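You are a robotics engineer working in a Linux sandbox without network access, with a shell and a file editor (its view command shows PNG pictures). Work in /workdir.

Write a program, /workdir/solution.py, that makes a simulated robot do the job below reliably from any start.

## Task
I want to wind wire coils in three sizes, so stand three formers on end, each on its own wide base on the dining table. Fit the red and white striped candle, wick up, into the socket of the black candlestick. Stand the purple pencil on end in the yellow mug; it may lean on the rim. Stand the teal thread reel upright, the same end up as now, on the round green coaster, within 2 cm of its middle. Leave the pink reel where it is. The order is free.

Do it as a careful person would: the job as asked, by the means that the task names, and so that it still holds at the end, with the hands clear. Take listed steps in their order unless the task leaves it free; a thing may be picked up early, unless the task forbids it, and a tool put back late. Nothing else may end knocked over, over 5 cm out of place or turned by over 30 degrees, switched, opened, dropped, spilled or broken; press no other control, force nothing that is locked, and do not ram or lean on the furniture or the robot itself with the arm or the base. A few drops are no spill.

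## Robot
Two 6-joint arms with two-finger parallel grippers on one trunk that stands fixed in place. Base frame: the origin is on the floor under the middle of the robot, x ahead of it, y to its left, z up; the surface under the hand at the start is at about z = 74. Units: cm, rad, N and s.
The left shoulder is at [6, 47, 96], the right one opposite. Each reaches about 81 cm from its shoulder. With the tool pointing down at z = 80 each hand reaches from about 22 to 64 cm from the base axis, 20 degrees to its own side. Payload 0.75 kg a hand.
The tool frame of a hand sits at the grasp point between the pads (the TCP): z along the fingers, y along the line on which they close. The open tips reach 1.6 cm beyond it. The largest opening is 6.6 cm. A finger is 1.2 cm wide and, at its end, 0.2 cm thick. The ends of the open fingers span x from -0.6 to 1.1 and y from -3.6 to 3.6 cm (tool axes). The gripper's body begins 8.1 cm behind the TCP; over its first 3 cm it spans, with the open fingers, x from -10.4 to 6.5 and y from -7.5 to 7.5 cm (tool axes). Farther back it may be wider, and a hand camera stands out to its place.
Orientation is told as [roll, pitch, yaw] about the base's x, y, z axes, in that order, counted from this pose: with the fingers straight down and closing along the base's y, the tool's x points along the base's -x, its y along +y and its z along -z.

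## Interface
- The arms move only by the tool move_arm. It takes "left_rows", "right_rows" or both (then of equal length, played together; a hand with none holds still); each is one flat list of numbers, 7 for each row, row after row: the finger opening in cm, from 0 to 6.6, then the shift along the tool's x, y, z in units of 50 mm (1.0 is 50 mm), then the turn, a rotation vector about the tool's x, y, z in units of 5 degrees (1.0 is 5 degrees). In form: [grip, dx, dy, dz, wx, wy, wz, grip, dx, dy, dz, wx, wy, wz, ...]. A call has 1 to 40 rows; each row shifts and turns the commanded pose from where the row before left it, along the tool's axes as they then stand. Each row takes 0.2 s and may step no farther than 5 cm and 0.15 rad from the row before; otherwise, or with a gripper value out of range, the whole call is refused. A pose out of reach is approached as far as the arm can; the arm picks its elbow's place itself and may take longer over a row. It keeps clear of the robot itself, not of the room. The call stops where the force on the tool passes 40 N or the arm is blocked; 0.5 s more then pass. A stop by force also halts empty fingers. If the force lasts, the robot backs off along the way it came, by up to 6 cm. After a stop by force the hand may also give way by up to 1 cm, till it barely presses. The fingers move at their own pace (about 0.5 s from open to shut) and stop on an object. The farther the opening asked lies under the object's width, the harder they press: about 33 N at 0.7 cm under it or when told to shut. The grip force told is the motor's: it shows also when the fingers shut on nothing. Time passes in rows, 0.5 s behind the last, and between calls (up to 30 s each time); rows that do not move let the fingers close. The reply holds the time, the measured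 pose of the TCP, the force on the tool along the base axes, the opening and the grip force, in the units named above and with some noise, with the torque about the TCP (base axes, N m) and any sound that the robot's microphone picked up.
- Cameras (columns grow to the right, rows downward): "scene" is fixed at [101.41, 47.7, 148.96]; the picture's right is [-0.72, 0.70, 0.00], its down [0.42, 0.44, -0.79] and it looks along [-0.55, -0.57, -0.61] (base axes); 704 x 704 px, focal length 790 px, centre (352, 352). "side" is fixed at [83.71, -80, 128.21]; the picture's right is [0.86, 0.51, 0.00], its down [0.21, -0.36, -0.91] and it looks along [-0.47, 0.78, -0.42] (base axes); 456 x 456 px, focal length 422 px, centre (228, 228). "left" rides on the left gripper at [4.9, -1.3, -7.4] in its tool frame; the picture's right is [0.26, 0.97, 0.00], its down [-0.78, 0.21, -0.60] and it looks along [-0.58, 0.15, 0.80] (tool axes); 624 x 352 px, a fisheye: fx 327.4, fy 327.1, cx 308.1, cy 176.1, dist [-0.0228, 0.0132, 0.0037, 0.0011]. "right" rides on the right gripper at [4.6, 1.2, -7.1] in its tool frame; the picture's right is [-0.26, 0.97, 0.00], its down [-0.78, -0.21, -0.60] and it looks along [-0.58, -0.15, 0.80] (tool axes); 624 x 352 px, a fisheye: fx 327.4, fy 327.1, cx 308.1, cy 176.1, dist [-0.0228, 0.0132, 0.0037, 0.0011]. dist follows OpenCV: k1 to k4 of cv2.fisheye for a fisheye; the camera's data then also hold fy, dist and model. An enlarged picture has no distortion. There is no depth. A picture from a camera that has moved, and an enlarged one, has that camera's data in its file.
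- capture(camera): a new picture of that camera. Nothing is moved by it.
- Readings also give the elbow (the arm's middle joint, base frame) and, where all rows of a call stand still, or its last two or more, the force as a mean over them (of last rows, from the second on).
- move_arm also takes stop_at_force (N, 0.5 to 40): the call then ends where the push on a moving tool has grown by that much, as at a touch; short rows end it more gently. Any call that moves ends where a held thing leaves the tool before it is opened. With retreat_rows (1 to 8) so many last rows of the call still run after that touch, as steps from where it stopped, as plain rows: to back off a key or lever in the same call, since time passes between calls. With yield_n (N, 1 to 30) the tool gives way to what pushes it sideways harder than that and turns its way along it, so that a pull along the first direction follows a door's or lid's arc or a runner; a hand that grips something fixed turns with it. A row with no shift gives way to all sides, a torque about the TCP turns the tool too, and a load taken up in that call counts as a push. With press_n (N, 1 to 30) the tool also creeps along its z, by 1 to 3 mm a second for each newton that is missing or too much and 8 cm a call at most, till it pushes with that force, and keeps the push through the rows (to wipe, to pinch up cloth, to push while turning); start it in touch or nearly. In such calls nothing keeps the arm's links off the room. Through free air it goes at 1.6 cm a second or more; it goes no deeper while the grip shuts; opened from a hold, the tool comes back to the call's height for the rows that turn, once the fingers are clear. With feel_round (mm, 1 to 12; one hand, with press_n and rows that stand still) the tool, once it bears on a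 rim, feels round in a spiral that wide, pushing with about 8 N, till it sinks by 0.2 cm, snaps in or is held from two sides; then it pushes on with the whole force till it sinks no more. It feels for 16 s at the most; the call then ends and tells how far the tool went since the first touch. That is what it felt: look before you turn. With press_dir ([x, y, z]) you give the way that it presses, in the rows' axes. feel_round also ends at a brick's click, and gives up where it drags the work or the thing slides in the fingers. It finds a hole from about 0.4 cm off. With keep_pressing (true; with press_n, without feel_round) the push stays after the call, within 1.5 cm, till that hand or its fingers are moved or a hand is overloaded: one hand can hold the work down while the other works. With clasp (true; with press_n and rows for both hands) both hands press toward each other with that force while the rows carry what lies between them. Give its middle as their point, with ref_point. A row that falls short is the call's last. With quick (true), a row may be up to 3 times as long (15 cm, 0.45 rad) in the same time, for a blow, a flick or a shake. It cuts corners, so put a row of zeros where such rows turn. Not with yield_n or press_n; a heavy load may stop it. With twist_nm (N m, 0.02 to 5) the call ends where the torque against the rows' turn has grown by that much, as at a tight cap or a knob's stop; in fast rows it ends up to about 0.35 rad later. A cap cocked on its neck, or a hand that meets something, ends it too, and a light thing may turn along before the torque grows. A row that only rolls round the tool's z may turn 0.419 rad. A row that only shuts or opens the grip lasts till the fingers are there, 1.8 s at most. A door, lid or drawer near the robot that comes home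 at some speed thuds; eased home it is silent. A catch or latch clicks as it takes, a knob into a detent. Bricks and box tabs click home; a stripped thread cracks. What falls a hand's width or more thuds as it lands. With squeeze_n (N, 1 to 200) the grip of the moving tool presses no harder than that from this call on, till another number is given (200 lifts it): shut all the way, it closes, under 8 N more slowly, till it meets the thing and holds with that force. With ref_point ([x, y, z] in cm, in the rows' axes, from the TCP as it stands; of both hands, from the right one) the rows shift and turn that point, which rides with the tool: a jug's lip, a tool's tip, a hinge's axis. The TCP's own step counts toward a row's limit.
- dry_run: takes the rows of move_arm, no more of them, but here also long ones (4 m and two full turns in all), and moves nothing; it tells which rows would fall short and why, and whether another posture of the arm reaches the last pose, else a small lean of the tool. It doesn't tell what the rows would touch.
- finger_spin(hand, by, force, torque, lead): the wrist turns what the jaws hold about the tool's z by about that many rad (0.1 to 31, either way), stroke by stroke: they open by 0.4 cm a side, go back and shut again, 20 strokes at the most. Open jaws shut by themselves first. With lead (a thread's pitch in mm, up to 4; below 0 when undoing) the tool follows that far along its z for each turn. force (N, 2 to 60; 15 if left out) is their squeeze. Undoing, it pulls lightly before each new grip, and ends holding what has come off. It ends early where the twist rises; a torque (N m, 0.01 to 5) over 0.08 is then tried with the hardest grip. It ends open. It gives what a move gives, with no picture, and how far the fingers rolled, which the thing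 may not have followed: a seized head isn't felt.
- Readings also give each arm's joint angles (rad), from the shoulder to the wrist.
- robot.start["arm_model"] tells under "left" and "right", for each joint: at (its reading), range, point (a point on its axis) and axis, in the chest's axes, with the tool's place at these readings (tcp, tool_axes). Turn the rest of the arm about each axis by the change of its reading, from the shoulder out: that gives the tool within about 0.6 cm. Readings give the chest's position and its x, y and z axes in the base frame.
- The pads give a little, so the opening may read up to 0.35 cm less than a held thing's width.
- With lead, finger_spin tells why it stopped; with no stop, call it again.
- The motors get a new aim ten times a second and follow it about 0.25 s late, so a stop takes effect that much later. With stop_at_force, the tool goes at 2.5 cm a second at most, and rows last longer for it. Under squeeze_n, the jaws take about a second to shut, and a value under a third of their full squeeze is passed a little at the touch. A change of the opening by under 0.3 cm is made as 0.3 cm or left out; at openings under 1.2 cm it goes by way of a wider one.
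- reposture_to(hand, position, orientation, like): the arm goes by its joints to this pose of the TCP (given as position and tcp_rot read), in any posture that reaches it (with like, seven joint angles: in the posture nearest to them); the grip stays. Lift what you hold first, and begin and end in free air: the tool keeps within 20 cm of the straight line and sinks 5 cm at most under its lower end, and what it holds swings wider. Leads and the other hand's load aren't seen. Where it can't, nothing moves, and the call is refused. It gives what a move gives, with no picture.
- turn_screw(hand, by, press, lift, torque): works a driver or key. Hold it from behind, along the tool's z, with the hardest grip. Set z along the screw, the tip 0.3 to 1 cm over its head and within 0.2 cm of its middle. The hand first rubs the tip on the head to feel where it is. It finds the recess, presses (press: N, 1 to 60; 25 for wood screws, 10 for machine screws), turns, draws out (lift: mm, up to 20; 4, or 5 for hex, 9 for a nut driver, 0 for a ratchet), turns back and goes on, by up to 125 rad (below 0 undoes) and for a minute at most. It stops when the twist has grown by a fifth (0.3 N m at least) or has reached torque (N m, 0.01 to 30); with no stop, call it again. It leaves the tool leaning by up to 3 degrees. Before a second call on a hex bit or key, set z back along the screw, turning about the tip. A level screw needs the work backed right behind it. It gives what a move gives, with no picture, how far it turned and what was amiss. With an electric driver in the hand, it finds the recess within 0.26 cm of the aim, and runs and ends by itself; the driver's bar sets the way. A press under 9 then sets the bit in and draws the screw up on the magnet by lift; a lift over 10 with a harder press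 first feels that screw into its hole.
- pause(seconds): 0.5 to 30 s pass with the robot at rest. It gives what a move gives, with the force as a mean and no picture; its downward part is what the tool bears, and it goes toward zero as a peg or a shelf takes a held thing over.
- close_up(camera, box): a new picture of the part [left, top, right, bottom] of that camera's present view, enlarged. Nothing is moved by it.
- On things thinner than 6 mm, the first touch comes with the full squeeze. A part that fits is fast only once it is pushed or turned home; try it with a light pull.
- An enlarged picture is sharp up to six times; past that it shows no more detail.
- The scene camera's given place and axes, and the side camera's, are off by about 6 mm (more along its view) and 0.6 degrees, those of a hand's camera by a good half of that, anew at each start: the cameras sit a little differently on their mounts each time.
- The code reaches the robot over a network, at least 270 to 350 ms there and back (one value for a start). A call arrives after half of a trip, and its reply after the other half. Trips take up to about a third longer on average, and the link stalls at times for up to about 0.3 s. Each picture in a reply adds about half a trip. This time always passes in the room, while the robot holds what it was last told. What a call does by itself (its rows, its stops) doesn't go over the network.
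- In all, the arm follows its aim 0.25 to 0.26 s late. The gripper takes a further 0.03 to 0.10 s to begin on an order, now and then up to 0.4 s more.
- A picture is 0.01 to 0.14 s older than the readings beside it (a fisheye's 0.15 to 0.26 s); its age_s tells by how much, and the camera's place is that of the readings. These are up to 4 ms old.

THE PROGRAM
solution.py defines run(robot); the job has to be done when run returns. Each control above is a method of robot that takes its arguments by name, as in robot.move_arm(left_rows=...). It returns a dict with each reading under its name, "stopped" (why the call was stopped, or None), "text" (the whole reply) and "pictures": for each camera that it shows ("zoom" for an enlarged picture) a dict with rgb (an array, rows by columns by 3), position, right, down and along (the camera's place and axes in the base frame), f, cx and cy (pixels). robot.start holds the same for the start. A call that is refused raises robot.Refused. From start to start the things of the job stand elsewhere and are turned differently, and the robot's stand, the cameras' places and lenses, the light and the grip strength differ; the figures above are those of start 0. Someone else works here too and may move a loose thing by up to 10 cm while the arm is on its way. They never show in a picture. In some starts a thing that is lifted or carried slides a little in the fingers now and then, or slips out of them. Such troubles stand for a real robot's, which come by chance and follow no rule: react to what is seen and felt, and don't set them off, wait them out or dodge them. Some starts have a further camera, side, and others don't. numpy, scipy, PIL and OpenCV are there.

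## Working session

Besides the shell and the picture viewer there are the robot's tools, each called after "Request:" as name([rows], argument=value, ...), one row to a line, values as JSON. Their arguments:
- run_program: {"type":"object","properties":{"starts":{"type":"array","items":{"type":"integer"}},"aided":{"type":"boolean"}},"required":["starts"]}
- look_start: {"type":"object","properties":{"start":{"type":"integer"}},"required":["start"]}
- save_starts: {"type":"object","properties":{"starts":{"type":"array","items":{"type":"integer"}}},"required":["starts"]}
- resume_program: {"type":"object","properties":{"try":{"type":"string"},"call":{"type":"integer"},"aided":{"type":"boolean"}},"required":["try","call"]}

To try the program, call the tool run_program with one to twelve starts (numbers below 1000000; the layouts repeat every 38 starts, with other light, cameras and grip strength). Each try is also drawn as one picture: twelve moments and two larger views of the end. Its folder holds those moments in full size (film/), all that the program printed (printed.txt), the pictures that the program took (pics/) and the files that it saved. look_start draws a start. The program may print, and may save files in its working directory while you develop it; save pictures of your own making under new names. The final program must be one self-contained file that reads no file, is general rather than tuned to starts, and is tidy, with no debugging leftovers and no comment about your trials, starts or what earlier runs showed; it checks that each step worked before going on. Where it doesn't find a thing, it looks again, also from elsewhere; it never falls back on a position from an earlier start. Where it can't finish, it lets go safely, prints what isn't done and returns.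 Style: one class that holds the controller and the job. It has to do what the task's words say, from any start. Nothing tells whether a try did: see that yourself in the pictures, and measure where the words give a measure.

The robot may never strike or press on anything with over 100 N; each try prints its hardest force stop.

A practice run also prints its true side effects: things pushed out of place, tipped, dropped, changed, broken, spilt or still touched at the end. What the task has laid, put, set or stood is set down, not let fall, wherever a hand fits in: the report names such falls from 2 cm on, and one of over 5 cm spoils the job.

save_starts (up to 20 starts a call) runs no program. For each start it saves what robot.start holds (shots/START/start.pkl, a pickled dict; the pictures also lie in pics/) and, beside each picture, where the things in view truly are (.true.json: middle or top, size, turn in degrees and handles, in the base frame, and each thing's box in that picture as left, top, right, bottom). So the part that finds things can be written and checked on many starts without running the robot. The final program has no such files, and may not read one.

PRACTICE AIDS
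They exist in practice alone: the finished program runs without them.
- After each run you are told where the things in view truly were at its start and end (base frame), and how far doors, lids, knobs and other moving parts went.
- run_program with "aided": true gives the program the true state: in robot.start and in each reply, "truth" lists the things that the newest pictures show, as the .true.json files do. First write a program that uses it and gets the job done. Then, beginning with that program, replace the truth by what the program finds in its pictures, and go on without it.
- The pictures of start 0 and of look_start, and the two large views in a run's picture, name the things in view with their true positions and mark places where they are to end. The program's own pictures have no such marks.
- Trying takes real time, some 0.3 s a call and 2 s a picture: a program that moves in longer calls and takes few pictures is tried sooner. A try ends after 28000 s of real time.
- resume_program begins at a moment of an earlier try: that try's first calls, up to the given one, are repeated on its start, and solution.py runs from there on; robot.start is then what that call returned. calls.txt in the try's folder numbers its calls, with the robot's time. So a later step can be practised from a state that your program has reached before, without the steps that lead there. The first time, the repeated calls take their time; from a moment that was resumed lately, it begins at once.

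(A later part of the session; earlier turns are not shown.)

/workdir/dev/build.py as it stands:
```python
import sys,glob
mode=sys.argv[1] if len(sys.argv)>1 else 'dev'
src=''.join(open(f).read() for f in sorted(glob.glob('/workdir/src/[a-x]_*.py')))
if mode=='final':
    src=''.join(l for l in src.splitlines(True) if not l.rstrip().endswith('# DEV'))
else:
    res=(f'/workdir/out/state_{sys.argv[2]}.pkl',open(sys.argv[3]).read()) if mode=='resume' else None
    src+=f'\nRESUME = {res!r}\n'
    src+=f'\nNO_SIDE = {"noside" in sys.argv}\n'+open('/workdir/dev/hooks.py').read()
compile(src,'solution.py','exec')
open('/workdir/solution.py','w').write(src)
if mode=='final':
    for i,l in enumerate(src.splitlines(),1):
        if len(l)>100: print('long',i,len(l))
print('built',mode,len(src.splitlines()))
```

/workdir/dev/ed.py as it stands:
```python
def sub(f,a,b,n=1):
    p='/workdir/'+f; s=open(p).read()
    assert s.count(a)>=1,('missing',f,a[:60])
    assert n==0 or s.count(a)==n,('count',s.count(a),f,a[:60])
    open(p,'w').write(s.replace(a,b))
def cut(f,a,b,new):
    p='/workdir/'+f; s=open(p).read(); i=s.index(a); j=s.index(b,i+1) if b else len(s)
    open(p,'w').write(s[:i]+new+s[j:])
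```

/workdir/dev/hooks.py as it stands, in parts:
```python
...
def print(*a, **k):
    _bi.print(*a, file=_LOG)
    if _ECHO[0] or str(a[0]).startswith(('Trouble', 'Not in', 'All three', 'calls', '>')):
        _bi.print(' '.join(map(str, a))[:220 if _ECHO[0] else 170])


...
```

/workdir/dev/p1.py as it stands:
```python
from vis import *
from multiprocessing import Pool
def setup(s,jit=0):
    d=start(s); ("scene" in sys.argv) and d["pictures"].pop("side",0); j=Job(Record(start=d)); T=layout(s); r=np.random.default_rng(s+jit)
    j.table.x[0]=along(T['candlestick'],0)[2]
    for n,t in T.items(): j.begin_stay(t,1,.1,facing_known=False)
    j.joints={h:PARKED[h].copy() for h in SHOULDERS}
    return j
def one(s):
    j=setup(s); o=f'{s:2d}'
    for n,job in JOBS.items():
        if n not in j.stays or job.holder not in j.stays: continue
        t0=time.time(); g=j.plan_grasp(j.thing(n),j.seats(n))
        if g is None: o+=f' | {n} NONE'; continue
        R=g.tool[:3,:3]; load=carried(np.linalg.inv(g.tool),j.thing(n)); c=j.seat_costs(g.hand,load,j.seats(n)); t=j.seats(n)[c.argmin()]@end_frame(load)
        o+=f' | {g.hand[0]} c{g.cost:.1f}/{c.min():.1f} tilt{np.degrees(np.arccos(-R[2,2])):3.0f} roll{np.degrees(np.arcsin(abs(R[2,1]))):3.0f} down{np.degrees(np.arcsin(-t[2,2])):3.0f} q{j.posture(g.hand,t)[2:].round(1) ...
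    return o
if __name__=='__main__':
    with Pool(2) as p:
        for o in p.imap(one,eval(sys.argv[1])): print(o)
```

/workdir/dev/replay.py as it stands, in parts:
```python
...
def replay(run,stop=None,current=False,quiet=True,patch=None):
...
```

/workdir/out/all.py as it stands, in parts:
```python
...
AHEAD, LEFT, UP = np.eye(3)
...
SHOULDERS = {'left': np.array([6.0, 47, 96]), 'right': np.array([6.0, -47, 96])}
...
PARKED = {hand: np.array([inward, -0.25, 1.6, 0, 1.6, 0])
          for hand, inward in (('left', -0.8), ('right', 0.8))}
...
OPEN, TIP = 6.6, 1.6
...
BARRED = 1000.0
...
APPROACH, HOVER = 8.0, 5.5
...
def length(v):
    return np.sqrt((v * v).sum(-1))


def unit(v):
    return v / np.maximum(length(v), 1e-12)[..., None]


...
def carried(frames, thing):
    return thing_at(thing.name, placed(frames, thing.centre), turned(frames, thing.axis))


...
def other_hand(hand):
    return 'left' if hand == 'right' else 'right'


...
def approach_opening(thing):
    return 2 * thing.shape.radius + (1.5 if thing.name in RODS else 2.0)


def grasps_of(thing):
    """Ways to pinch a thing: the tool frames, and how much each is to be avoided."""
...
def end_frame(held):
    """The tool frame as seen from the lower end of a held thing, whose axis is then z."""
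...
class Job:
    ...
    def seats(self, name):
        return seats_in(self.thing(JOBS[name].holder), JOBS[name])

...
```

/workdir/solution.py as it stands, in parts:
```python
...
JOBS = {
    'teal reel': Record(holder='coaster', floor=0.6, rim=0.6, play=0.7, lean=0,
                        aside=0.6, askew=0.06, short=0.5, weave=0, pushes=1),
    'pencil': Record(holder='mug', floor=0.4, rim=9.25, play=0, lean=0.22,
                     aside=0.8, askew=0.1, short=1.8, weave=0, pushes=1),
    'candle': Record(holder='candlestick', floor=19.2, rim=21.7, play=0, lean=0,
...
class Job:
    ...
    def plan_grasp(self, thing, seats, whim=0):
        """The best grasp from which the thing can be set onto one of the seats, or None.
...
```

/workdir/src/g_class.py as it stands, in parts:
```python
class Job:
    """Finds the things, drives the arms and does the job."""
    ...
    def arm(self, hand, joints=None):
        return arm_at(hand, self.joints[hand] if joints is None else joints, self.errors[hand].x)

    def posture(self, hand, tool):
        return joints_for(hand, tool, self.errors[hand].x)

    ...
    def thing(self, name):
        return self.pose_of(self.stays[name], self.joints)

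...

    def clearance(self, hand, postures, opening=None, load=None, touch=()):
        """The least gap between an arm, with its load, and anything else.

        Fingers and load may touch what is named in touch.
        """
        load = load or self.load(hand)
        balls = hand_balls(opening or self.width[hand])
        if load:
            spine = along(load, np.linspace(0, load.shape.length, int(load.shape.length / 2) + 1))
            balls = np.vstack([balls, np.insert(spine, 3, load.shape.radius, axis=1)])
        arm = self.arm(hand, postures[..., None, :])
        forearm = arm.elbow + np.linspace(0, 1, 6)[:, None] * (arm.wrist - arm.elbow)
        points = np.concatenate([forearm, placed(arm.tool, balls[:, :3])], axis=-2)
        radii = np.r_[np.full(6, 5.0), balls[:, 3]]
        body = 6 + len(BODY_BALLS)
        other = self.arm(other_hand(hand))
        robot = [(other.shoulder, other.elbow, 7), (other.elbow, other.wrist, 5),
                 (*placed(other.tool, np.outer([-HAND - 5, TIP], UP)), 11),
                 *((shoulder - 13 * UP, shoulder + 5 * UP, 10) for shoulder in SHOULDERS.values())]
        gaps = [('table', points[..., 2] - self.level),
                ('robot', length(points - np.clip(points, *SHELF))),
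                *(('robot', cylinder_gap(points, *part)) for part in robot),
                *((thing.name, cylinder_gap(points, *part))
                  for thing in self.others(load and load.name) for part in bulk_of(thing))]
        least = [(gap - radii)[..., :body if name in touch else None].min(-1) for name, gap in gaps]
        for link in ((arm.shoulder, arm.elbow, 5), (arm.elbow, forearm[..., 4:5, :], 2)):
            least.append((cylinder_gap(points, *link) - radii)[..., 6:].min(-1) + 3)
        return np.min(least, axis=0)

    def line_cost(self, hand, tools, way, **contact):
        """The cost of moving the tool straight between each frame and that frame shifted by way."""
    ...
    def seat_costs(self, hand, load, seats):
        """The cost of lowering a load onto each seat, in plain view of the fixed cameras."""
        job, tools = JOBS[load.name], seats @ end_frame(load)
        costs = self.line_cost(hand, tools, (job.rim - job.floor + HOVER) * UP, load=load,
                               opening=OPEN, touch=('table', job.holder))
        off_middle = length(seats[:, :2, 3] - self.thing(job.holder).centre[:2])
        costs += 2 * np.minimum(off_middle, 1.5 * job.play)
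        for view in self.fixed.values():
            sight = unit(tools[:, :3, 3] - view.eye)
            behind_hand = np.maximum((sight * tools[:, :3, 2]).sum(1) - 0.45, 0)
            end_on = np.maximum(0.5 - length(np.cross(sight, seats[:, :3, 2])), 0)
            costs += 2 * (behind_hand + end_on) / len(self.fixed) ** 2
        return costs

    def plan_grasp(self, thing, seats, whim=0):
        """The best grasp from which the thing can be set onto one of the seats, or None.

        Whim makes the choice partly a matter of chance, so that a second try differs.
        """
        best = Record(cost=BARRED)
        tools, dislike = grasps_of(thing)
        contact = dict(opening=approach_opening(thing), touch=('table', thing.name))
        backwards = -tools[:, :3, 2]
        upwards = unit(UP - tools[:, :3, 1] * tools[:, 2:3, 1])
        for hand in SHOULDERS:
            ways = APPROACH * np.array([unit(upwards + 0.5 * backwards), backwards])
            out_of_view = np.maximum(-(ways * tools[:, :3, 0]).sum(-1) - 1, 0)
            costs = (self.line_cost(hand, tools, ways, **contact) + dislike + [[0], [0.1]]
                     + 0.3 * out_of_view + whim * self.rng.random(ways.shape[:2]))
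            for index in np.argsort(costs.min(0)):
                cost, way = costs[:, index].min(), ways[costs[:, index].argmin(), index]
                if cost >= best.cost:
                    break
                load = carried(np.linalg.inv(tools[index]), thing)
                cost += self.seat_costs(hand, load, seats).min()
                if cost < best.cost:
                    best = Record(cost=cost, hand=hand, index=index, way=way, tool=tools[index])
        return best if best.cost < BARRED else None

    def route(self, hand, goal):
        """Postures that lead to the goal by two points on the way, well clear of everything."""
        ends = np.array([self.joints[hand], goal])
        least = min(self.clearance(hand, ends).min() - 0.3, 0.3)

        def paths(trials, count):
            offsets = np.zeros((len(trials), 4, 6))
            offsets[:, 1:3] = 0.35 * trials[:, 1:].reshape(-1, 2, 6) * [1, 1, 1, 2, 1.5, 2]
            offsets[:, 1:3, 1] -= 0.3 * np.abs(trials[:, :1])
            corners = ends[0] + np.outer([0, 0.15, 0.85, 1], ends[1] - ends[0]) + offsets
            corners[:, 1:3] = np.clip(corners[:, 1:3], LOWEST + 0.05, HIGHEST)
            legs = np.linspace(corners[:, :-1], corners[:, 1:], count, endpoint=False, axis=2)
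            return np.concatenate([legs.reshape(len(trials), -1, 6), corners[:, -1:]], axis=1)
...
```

```bash
cd /workdir/dev && export OMP_NUM_THREADS=1 && cat > p5.py <<'E'
from replay import *
G=replay('018_start1079',29,True)
j=G['JOB']; d=dict(vars(j)); d.pop('robot'); pickle.dump(d,open('/workdir/out/state_1079.pkl','wb'))
E
python p5.py; cat > p6.py <<'E'
from p1 import *
j=Job.__new__(Job); j.__dict__.update(pickle.load(open('/workdir/out/state_1079.pkl','rb')))
n='teal reel'; th=j.thing(n); seats=j.seats(n)
print({k:j.thing(k).centre.round(1).tolist() for k in j.stays}, j.joints, j.errors['left'].x, j.errors['right'].x)
def table():
    tools,dislike=grasps_of(th)
    contact = dict(opening=approach_opening(th), touch=('table', n))
    for hand in SHOULDERS:
        backwards = -tools[:, :3, 2]; upwards = unit(UP - tools[:, :3, 1] * tools[:, 2:3, 1])
        ways = APPROACH * np.array([unit(upwards + 0.5 * backwards), backwards])
        c=(j.line_cost(hand,tools,ways,**contact)+dislike).min(0)
        rows=[]
        for i in np.where(c<BARRED)[0]:
            load=carried(np.linalg.inv(tools[i]),th); sc=j.seat_costs(hand,load,seats)
            rows.append((round(np.linspace(-1,1,11)[i%11],1),c[i],sc.min(),(sc<BARRED).sum(),j.posture(hand,seats[sc.argmin()]@end_frame(load))))
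        print(hand,'dist reel',length((SHOULDERS[hand]-th.centre)[:2]).round(1),'coaster',length((SHOULDERS[hand]-j.thing('coaster').centre)[:2]).round(1))
        for p in sorted({r[0] for r in rows}):
            r=min((r for r in rows if r[0]==p),key=lambda r:r[1]+r[2]); print('   pitch',p,'pick %.1f seat %.1f open %d %s'%r[1:])
table()
j.joints={h:PARKED[h].copy() for h in SHOULDERS}
table()
E
python p6.py
```

```text
{'candlestick': [60.1, 16.5, 84.2], 'mug': [72.4, -24.5, 82.3], 'coaster': [59.6, 4.8, 73.5], 'candle': [49.0, 18.2, 74.2], 'pencil': [41.1, -14.1, 73.5], 'teal reel': [31.1, -8.5, 75.4], 'pink reel': [37.1, 16.2, 75.4]} {'left': array([-0.8 , -0.26,  1.6 , -0.01,  1.6 ,  0.  ]), 'right': array([ 1.5 ,  1.09,  0.8 , -1.16,  1.47, -2.46])} [ 0.01 -0.    0.01 -0.01 -0.03  0.03 -0.65 -0.02  0.12  0.36 -0.08 -0.1   0.   -0.    0.  ] [ 0.02 -0.   -0.01 -0.08 -0.03  0.08 -1.15  0.24 -0.22  0.4   0.09 -0.15 -0.   -0.    0.  ]
left dist reel 60.9 coaster 68.2
right dist reel 46.0 coaster 74.6
   pitch -1.0 pick 2.6 seat 1092.0 open 0 [ 0.73  1.43  0.57 -0.25  0.19  0.28]
   pitch -0.8 pick 2.1 seat 7270.2 open 0 [0.73 1.59 0.13 0.01 0.66 0.02]
   pitch -0.6 pick 0.4 seat 8072.8 open 0 [ 0.76  1.6   0.01 -0.09  2.15  2.76]
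   pitch -0.4 pick 0.3 seat 5654.9 open 0 [ 0.75  1.58  0.01 -0.04  1.98  2.77]
   pitch -0.2 pick 0.1 seat 4440.1 open 0 [ 0.73  1.56  0.01  0.06  1.41 -0.02]
   pitch 0.0 pick 0.0 seat 4156.8 open 0 [0.73 1.56 0.01 0.08 1.62 2.42]
   pitch 0.2 pick 0.1 seat 4600.1 open 0 [0.72 1.56 0.01 0.14 1.42 2.76]
   pitch 0.4 pick 0.7 seat 6002.3 open 0 [ 0.73  1.58  0.01  0.03  1.99 -0.2 ]
   pitch 0.6 pick 1.4 seat 8743.5 open 0 [ 0.74  1.6   0.01  0.    2.17 -0.21]
   pitch 0.8 pick 2.2 seat 2454.8 open 0 [0.71 1.53 0.28 0.26 0.59 2.81]
left dist reel 60.9 coaster 68.2
   pitch -1.0 pick 2.5 seat 1005.7 open 0 [-0.81  1.3   0.86  1.44  0.56 -1.82]
   pitch -0.8 pick 0.5 seat 1.0 open 26 [-0.74  1.26  0.82  0.78  0.44 -1.03]
   pitch -0.6 pick 0.3 seat 2.1 open 15 [-0.72  1.35  0.55  0.33  0.73 -0.59]
   pitch -0.4 pick 0.5 seat 2311.0 open 0 [-0.67  1.52  0.13  0.07  1.12 -0.19]
   pitch -0.2 pick 0.1 seat 5153.9 open 0 [-0.66  1.57 -0.01  0.    1.41  0.01]
   pitch 0.2 pick 0.3 seat 5348.4 open 0 [-0.69  1.57 -0.01  0.08  1.42  2.77]
   pitch 0.4 pick 0.9 seat 1098.2 open 0 [-0.68  1.44  0.31  0.08  1.03  2.94]
   pitch 0.6 pick 1.5 seat 1.7 open 18 [-0.73  1.33  0.6   0.35  0.7   2.53]
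   pitch 0.8 pick 2.1 seat 1.5 open 22 [-0.79  1.31  0.74  0.88  0.6   1.87]
right dist reel 46.0 coaster 74.6
   pitch -1.0 pick 2.6 seat 1092.0 open 0 [ 0.73  1.43  0.57 -0.25  0.19  0.28]
   pitch -0.8 pick 2.1 seat 7270.2 open 0 [0.73 1.59 0.13 0.01 0.66 0.02]
   pitch -0.6 pick 0.4 seat 8072.8 open 0 [ 0.76  1.6   0.01 -0.09  2.15  2.76]
   pitch -0.4 pick 0.3 seat 5654.9 open 0 [ 0.75  1.58  0.01 -0.04  1.98  2.77]
   pitch -0.2 pick 0.1 seat 4440.1 open 0 [ 0.73  1.56  0.01  0.06  1.41 -0.02]
   pitch 0.0 pick 0.0 seat 4156.8 open 0 [0.73 1.56 0.01 0.08 1.62 2.42]
   pitch 0.2 pick 0.1 seat 4600.1 open 0 [0.72 1.56 0.01 0.14 1.42 2.76]
   pitch 0.4 pick 0.7 seat 6002.3 open 0 [ 0.73  1.58  0.01  0.03  1.99 -0.2 ]
   pitch 0.6 pick 1.4 seat 8743.5 open 0 [ 0.74  1.6   0.01  0.    2.17 -0.21]
   pitch 0.8 pick 2.2 seat 2454.8 open 0 [0.71 1.53 0.28 0.26 0.59 2.81]
```

```bash
cd /workdir/dev && export OMP_NUM_THREADS=1 && python - <<'E'
from ed import *
f='src/g_class.py'
sub(f,'''    def clearance(self, hand, postures, opening=None, load=None, touch=()):
        """The least gap between an arm, with its load, and anything else.

        Fingers and load may touch what is named in touch.
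        """''','''    def clearance(self, hand, postures, opening=None, load=None, touch=(), parked=False):
        """The least gap between an arm, with its load, and anything else.

        Fingers and load may touch what is named in touch. Parked tells that the other arm will
        have been parked by then.
        """''')
sub(f,'''        other = self.arm(other_hand(hand))
''','''        other = self.arm(other_hand(hand), PARKED[other_hand(hand)] if parked else None)
''')
sub(f,'''opening=OPEN, touch=('table', job.holder))''','''opening=OPEN, touch=('table', job.holder), parked=True)''')
sub(f,'''touch=('table', thing.name))
''','''touch=('table', thing.name), parked=True)
''')
sub(f,'''        least = min(self.clearance(hand, ends).min() - 0.3, 0.3)
''','''        gap_now, gap_then = self.clearance(hand, ends)
        least = min(gap_now, max(gap_then, -0.5), 0.6) - 0.3
''')
E
python p6.py | head -13; python build.py dev && python replay.py 018_start1003 34 cur | tail -2; python build.py final
```

```text
{'candlestick': [60.1, 16.5, 84.2], 'mug': [72.4, -24.5, 82.3], 'coaster': [59.6, 4.8, 73.5], 'candle': [49.0, 18.2, 74.2], 'pencil': [41.1, -14.1, 73.5], 'teal reel': [31.1, -8.5, 75.4], 'pink reel': [37.1, 16.2, 75.4]} {'left': array([-0.8 , -0.26,  1.6 , -0.01,  1.6 ,  0.  ]), 'right': array([ 1.5 ,  1.09,  0.8 , -1.16,  1.47, -2.46])} [ 0.01 -0.    0.01 -0.01 -0.03  0.03 -0.65 -0.02  0.12  0.36 -0.08 -0.1   0.   -0.    0.  ] [ 0.02 -0.   -0.01 -0.08 -0.03  0.08 -1.15  0.24 -0.22  0.4   0.09 -0.15 -0.   -0.    0.  ]
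left dist reel 60.9 coaster 68.2
right dist reel 46.0 coaster 74.6
   pitch -1.0 pick 2.6 seat 1092.0 open 0 [ 0.73  1.43  0.57 -0.25  0.19  0.28]
   pitch -0.8 pick 2.1 seat 7270.2 open 0 [0.73 1.59 0.13 0.01 0.66 0.02]
   pitch -0.6 pick 0.4 seat 8072.8 open 0 [ 0.76  1.6   0.01 -0.09  2.15  2.76]
   pitch -0.4 pick 0.3 seat 5654.9 open 0 [ 0.75  1.58  0.01 -0.04  1.98  2.77]
   pitch -0.2 pick 0.1 seat 4440.1 open 0 [ 0.73  1.56  0.01  0.06  1.41 -0.02]
   pitch 0.0 pick 0.0 seat 4156.8 open 0 [0.73 1.56 0.01 0.08 1.62 2.42]
   pitch 0.2 pick 0.1 seat 4600.1 open 0 [0.72 1.56 0.01 0.14 1.42 2.76]
   pitch 0.4 pick 0.7 seat 6002.3 open 0 [ 0.73  1.58  0.01  0.03  1.99 -0.2 ]
   pitch 0.6 pick 1.4 seat 8743.5 open 0 [ 0.74  1.6   0.01  0.    2.17 -0.21]
   pitch 0.8 pick 2.2 seat 2454.8 open 0 [0.71 1.53 0.28 0.26 0.59 2.81]
built dev 1617
[ 34   135s]   reach left [32.93 -4.57 79.86] err [ 0.06  0.06 -0.17] deg [0.17 0.33 0.08] F [-12.8, 16.7, 5.0] w 5.02
calls 35 robot time 135.3 real 15 cpu 16 MB 250
built final 1464
```

```bash
cd /workdir/dev && export OMP_NUM_THREADS=1 && python - <<'E'
from p1 import *
j=Job.__new__(Job); j.__dict__.update(pickle.load(open('/workdir/out/state_1079.pkl','rb')))
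for n in JOBS:
    g=j.plan_grasp(j.thing(n),j.seats(n)); print(n,g.hand,g.cost)
E
grep -c "DEV\|truth" ../solution.py
```

```text
teal reel left 1.628411801614731
pencil right 0.9944314207254519
candle left 0.29259839476744093
0
```

Request:
run_program(starts=[1117,1155,1114,1116,1118,1119,1121,1122,1124,1125,1127,1128])

```text
start 1117: the program ran to its end; ended at 342 s after 150 calls; force stops 0; side effects: none; picture: runs/019_start1117/film.png
truly, at the start (base frame, cm): striped candle middle [49.1, 18.9, 74.1], turned 1.0 degrees; left candlestick socket top [60.2, 16.6, 92.2], turned 1.0 degrees; coloured pencil middle [40.9, -14.5, 73.4], turned -127.0 degrees; mug top [72.5, -24.3, 73.4], turned -132.0 degrees; thread reel middle [31.3, -8.4, 75.3], turned -90.0 degrees; coaster middle [59.7, 4.9, 73.3], turned -168.0 degrees; thread reel middle [37.2, 16.3, 75.3], turned 1.0 degrees
truly, at the end (base frame, cm): striped candle middle [60.2, 16.6, 110.2], turned 120.0 degrees; left candlestick socket top [60.2, 16.6, 92.2], turned 1.0 degrees; coloured pencil middle [73.8, -23.3, 80.1], turned 46.0 degrees; mug top [72.5, -24.3, 73.4], turned -132.0 degrees; thread reel middle [59.8, 4.7, 75.9], turned 20.0 degrees; coaster middle [59.7, 4.9, 73.3], turned -168.0 degrees; thread reel middle [37.2, 16.3, 75.3], turned 1.0 degrees
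All three stand in place.

start 1155: the program ran to its end; ended at 341 s after 148 calls; force stops 0; side effects: none; picture: runs/019_start1155/film.png
truly, at the start (base frame, cm): striped candle middle [49.1, 18.9, 74.1], turned 1.0 degrees; left candlestick socket top [60.2, 16.6, 92.2], turned 1.0 degrees; coloured pencil middle [40.9, -14.5, 73.4], turned -127.0 degrees; mug top [72.5, -24.4, 73.4], turned -132.0 degrees; thread reel middle [31.3, -8.4, 75.3], turned -90.0 degrees; coaster middle [59.7, 4.9, 73.3], turned -168.0 degrees; thread reel middle [37.2, 16.3, 75.3], turned 1.0 degrees
truly, at the end (base frame, cm): striped candle middle [60.3, 16.5, 110.2], turned 4.0 degrees; left candlestick socket top [60.2, 16.6, 92.2], turned 1.0 degrees; coloured pencil middle [74.2, -24.2, 80.1], turned -5.0 degrees; mug top [72.5, -24.4, 73.4], turned -132.0 degrees; thread reel middle [59.8, 4.8, 75.9], turned 7.0 degrees; coaster middle [59.7, 4.9, 73.3], turned -168.0 degrees; thread reel middle [37.2, 16.3, 75.3], turned 1.0 degrees
All three stand in place.

start 1114: the program ran to its end; ended at 383 s after 160 calls; force stops 0; side effects: none; picture: runs/019_start1114/film.png
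truly, at the start (base frame, cm): striped candle middle [43.4, 15.1, 74.3], turned 6.0 degrees; left candlestick socket top [54.7, 13.7, 92.4], turned 6.0 degrees; coloured pencil middle [37.0, -13.7, 73.6], turned 170.0 degrees; mug top [57.6, -21.8, 73.6], turned -133.0 degrees; thread reel middle [30.6, 2.7, 75.5], turned 140.0 degrees; coaster middle [59.1, -9.3, 73.5], turned -81.0 degrees; thread reel middle [31.8, 11.4, 75.5], turned 6.0 degrees; candlestick middle [54.7, 13.7, 84.3], turned 6.0 degrees
truly, at the end (base frame, cm): striped candle middle [54.8, 13.8, 110.5], turned 119.0 degrees; left candlestick socket top [54.7, 13.7, 92.4], turned 6.0 degrees; coloured pencil middle [57.5, -20.1, 80.3], turned 86.0 degrees; mug top [57.6, -21.8, 73.6], turned -133.0 degrees; thread reel middle [58.7, -8.3, 76.1], turned -1.0 degrees; coaster middle [59.1, -9.3, 73.5], turned -81.0 degrees; thread reel middle [31.8, 11.4, 75.5], turned 6.0 degrees
All three stand in place.

start 1116: the program ran to its end; ended at 333 s after 146 calls; force stops 0; side effects: none; picture: runs/019_start1116/film.png
truly, at the start (base frame, cm): striped candle middle [43.2, 11.3, 74.8], turned -4.0 degrees; left candlestick socket top [54.2, 8.1, 93.0], turned -4.0 degrees; coloured pencil middle [48.0, -20.3, 74.1], turned 12.0 degrees; mug top [43.1, -29.9, 74.2], turned -107.0 degrees; thread reel middle [33.9, -11.6, 76.0], turned 149.0 degrees; coaster middle [63.8, -11.2, 74.1], turned -116.0 degrees; thread reel middle [31.2, 9.6, 76.0], turned -4.0 degrees; mug middle [42.7, -31.4, 78.4], turned -107.0 degrees; candlestick middle [54.2, 8.1, 84.9], turned -4.0 degrees
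truly, at the end (base frame, cm): striped candle middle [54.2, 8.0, 111.0], turned 106.0 degrees; left candlestick socket top [54.2, 8.1, 93.0], turned -4.0 degrees; coloured pencil middle [43.6, -28.3, 80.8], turned 77.0 degrees; mug top [43.1, -29.9, 74.2], turned -107.0 degrees; thread reel middle [63.9, -11.0, 76.6], turned -178.0 degrees; coaster middle [63.8, -11.2, 74.1], turned -116.0 degrees; mug middle [42.7, -31.4, 78.4], turned -107.0 degrees; thread reel middle [31.2, 9.6, 76.0], turned -4.0 degrees
All three stand in place.

start 1118: the program ran to its end; ended at 316 s after 145 calls; force stops 0; side effects: none; picture: runs/019_start1118/film.png
truly, at the start (base frame, cm): striped candle middle [39.5, 17.2, 75.3], turned 1.0 degrees; left candlestick socket top [50.7, 14.9, 93.5], turned 1.0 degrees; coloured pencil middle [31.1, -13.0, 74.6], turned -113.0 degrees; mug top [49.2, -25.1, 74.7], turned -116.0 degrees; thread reel middle [35.2, 11.5, 76.5], turned -45.0 degrees; coaster middle [52.4, -3.7, 74.6], turned -80.0 degrees; thread reel middle [27.7, 14.4, 76.5], turned 1.0 degrees; candlestick middle [50.7, 14.9, 85.4], turned 1.0 degrees; mug middle [48.5, -26.6, 78.9], turned -116.0 degrees
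truly, at the end (base frame, cm): striped candle middle [50.5, 14.9, 111.5], turned 10.0 degrees; left candlestick socket top [50.7, 14.9, 93.5], turned 1.0 degrees; coloured pencil middle [49.8, -26.8, 81.4], turned -53.0 degrees; mug top [49.2, -25.1, 74.7], turned -116.0 degrees; thread reel middle [52.5, -3.6, 77.1], turned -70.0 degrees; coaster middle [52.4, -3.7, 74.6], turned -80.0 degrees; thread reel middle [27.7, 14.4, 76.5], turned 1.0 degrees; mug middle [48.5, -26.6, 78.9], turned -116.0 degrees
All three stand in place.

start 1119: the program ran to its end; ended at 352 s after 149 calls; force stops 0; side effects: none; picture: runs/019_start1119/film.png
truly, at the start (base frame, cm): striped candle middle [37.9, 16.8, 75.4], turned 6.0 degrees; left candlestick socket top [49.2, 15.5, 93.5], turned 6.0 degrees; coloured pencil middle [30.5, -25.1, 74.7], turned -178.0 degrees; mug top [65.3, -15.1, 74.7], turned 166.0 degrees; thread reel middle [29.8, -6.8, 76.6], turned -86.0 degrees; coaster middle [54.0, 0.2, 74.6], turned 16.0 degrees; thread reel middle [26.3, 13.0, 76.6], turned 6.0 degrees; candlestick middle [49.2, 15.5, 85.4], turned 6.0 degrees
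truly, at the end (base frame, cm): striped candle middle [49.2, 15.5, 111.5], turned -20.0 degrees; left candlestick socket top [49.2, 15.5, 93.5], turned 6.0 degrees; coloured pencil middle [66.9, -15.6, 81.5], turned 170.0 degrees; mug top [65.3, -15.1, 74.7], turned 166.0 degrees; thread reel middle [54.0, 0.2, 77.2], turned -11.0 degrees; coaster middle [54.0, 0.2, 74.6], turned 16.0 degrees; thread reel middle [26.3, 13.0, 76.6], turned 6.0 degrees
All three stand in place.

start 1121: the program ran to its end; ended at 331 s after 146 calls; force stops 0; side effects: none; picture: runs/019_start1121/film.png
truly, at the start (base frame, cm): striped candle middle [38.7, 19.0, 75.2], turned 2.0 degrees; left candlestick socket top [49.9, 16.9, 93.4], turned 2.0 degrees; coloured pencil middle [36.5, -5.0, 74.6], turned -179.0 degrees; mug top [48.5, -14.6, 74.6], turned 47.0 degrees; thread reel middle [31.0, 4.6, 76.4], turned 80.0 degrees; coaster middle [47.9, 2.6, 74.5], turned -180.0 degrees; thread reel middle [26.9, 16.0, 76.4], turned 2.0 degrees; mug middle [49.6, -13.4, 78.8], turned 47.0 degrees; candlestick middle [49.9, 16.9, 85.3], turned 2.0 degrees
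truly, at the end (base frame, cm): striped candle middle [49.8, 17.0, 111.4], turned -20.0 degrees; left candlestick socket top [49.9, 16.9, 93.4], turned 2.0 degrees; coloured pencil middle [48.7, -12.8, 81.3], turned 105.0 degrees; mug top [48.5, -14.6, 74.6], turned 47.0 degrees; thread reel middle [47.9, 2.6, 77.0], turned 100.0 degrees; coaster middle [47.9, 2.6, 74.5], turned -180.0 degrees; thread reel middle [26.9, 16.0, 76.4], turned 2.0 degrees; candlestick middle [49.9, 16.9, 85.3], turned 2.0 degrees
All three stand in place.

start 1122: the program ran to its end; ended at 339 s after 148 calls; force stops 0; side effects: none; picture: runs/019_start1122/film.png
truly, at the start (base frame, cm): striped candle middle [40.2, 14.1, 75.3], turned 0.0 degrees; left candlestick socket top [51.3, 11.7, 93.5], turned 0.0 degrees; coloured pencil middle [31.5, -16.0, 74.6], turned -83.0 degrees; thread reel middle [21.3, -13.2, 76.5], turned 118.0 degrees; coaster middle [55.3, -2.6, 74.6], turned 115.0 degrees; thread reel middle [28.3, 11.6, 76.5], turned 0.0 degrees; candlestick middle [51.3, 11.7, 85.4], turned 0.0 degrees; mug middle [53.3, -21.1, 78.9], turned -102.0 degrees
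truly, at the end (base frame, cm): striped candle middle [51.3, 11.7, 111.5], turned -20.0 degrees; left candlestick socket top [51.3, 11.7, 93.5], turned 0.0 degrees; coloured pencil middle [55.6, -19.4, 81.5], turned -25.0 degrees; thread reel middle [55.4, -2.5, 77.1], turned -52.0 degrees; coaster middle [55.3, -2.6, 74.6], turned 115.0 degrees; thread reel middle [28.3, 11.6, 76.5], turned 0.0 degrees
All three stand in place.

start 1124: the program ran to its end; ended at 338 s after 150 calls; force stops 0; side effects: none; picture: runs/019_start1124/film.png
truly, at the start (base frame, cm): striped candle middle [51.3, 2.9, 75.0], turned -5.0 degrees; left candlestick socket top [62.1, -0.6, 93.1], turned -5.0 degrees; coloured pencil middle [34.5, -29.3, 74.3], turned 92.0 degrees; mug top [62.3, -29.7, 74.3], turned -94.0 degrees; thread reel middle [29.7, -18.1, 76.2], turned -48.0 degrees; coaster middle [57.8, -14.9, 74.2], turned 89.0 degrees; thread reel middle [39.2, 1.5, 76.2], turned -5.0 degrees
truly, at the end (base frame, cm): striped candle middle [62.2, -0.6, 111.2], turned 30.0 degrees; left candlestick socket top [62.1, -0.6, 93.2], turned -5.0 degrees; coloured pencil middle [63.3, -31.1, 81.2], turned 147.0 degrees; mug top [62.3, -29.7, 74.3], turned -94.0 degrees; thread reel middle [57.8, -14.8, 76.8], turned -38.0 degrees; coaster middle [57.8, -14.9, 74.3], turned 89.0 degrees
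All three stand in place.

start 1125: the program ran to its end; ended at 332 s after 145 calls; force stops 0; side effects: none; picture: runs/019_start1125/film.png
truly, at the start (base frame, cm): striped candle middle [46.7, 18.5, 74.9], turned 3.0 degrees; left candlestick socket top [58.0, 16.6, 93.1], turned 3.0 degrees; coloured pencil middle [32.6, -18.1, 74.2], turned -123.0 degrees; mug top [49.7, -23.9, 74.3], turned -138.0 degrees; thread reel middle [30.1, 11.5, 76.1], turned -66.0 degrees; coaster middle [57.0, -5.0, 74.2], turned 102.0 degrees; thread reel middle [35.0, 15.3, 76.1], turned 3.0 degrees; mug middle [48.5, -25.0, 78.5], turned -138.0 degrees
truly, at the end (base frame, cm): striped candle middle [57.9, 16.5, 111.2], turned 0.0 degrees; left candlestick socket top [58.0, 16.6, 93.1], turned 3.0 degrees; coloured pencil middle [51.4, -23.9, 81.0], turned -17.0 degrees; mug top [49.7, -23.9, 74.3], turned -138.0 degrees; thread reel middle [57.1, -4.7, 76.7], turned -100.0 degrees; coaster middle [57.0, -5.0, 74.2], turned 102.0 degrees; thread reel middle [35.0, 15.3, 76.1], turned 3.0 degrees; mug middle [48.5, -25.0, 78.5], turned -138.0 degrees
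All three stand in place.

start 1127: the program ran to its end; ended at 353 s after 167 calls; force stops 0; side effects: none; picture: runs/019_start1127/film.png
truly, at the start (base frame, cm): striped candle middle [41.2, -3.1, 75.4], turned 2.0 degrees; left candlestick socket top [52.5, -5.1, 93.6], turned 2.0 degrees; coloured pencil middle [40.6, -32.3, 74.7], turned 80.0 degrees; mug top [59.3, -51.0, 74.8], turned -108.0 degrees; thread reel middle [30.2, -19.6, 76.6], turned 166.0 degrees; coaster middle [65.9, -22.1, 74.7], turned -10.0 degrees; mug middle [58.8, -52.5, 79.0], turned -108.0 degrees
truly, at the end (base frame, cm): striped candle middle [52.5, -5.1, 111.6], turned 109.0 degrees; left candlestick socket top [52.5, -5.1, 93.6], turned 2.0 degrees; coloured pencil middle [60.1, -52.4, 81.5], turned 125.0 degrees; mug top [59.3, -51.0, 74.8], turned -108.0 degrees; thread reel middle [66.1, -22.0, 77.2], turned 75.0 degrees; coaster middle [65.9, -22.1, 74.7], turned -10.0 degrees; thread reel middle [29.5, -6.1, 76.6], turned 2.0 degrees
Trouble: the candle has slipped out of the fingers.
All three stand in place.

start 1128: the program ran to its end; ended at 330 s after 149 calls; force stops 0; side effects: none; picture: runs/019_start1128/film.png
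truly, at the start (base frame, cm): striped candle middle [40.3, 18.0, 74.6], turned -1.0 degrees; left candlestick socket top [51.4, 15.3, 92.8], turned -1.0 degrees; coloured pencil middle [25.9, -24.2, 73.9], turned -171.0 degrees; mug top [56.7, -27.2, 74.0], turned -90.0 degrees; thread reel middle [33.0, 5.2, 75.8], turned -107.0 degrees; coaster middle [56.5, -7.2, 73.9], turned -88.0 degrees; thread reel middle [28.4, 15.7, 75.8], turned -1.0 degrees; candlestick middle [51.4, 15.3, 84.7], turned -1.0 degrees; mug middle [56.7, -28.8, 78.2], turned -90.0 degrees
truly, at the end (base frame, cm): striped candle middle [51.3, 15.4, 110.8], turned 123.0 degrees; left candlestick socket top [51.4, 15.3, 92.8], turned -1.0 degrees; coloured pencil middle [57.3, -25.7, 80.7], turned -100.0 degrees; mug top [56.7, -27.2, 74.0], turned -90.0 degrees; thread reel middle [56.5, -7.2, 76.4], turned -138.0 degrees; coaster middle [56.5, -7.2, 73.9], turned -88.0 degrees; thread reel middle [28.4, 15.7, 75.8], turned -1.0 degrees
All three stand in place.
```

```bash
cd /workdir && cp solution.py out/final_019.py && grep -n -i "thud\|sound\|heard\|click" runs/019_*/calls.txt | head; sed -n 95,130p runs/019_start1127/calls.txt | cut -c1-160
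```

```text
95 218.6 s move_arm
96 218.9 s capture
97 219.4 s capture
98 219.8 s capture
99 228.1 s move_arm
100 233.0 s move_arm
101 233.3 s capture
102 233.8 s capture
103 234.2 s capture
104 238.3 s move_arm
105 240.1 s move_arm
106 240.4 s capture
107 240.9 s capture
108 241.3 s capture
109 245.0 s move_arm
110 246.8 s move_arm
111 247.1 s capture
112 247.5 s capture
113 248.0 s capture
114 251.6 s move_arm
115 253.6 s move_arm
116 255.4 s move_arm
117 258.0 s move_arm
118 258.3 s capture
119 258.8 s capture
120 259.2 s capture
121 266.4 s move_arm
122 272.6 s move_arm
123 272.9 s capture
124 273.4 s capture
125 273.8 s capture
126 277.2 s move_arm
127 279.2 s move_arm
128 279.5 s capture
129 280.0 s capture
130 280.5 s capture
```

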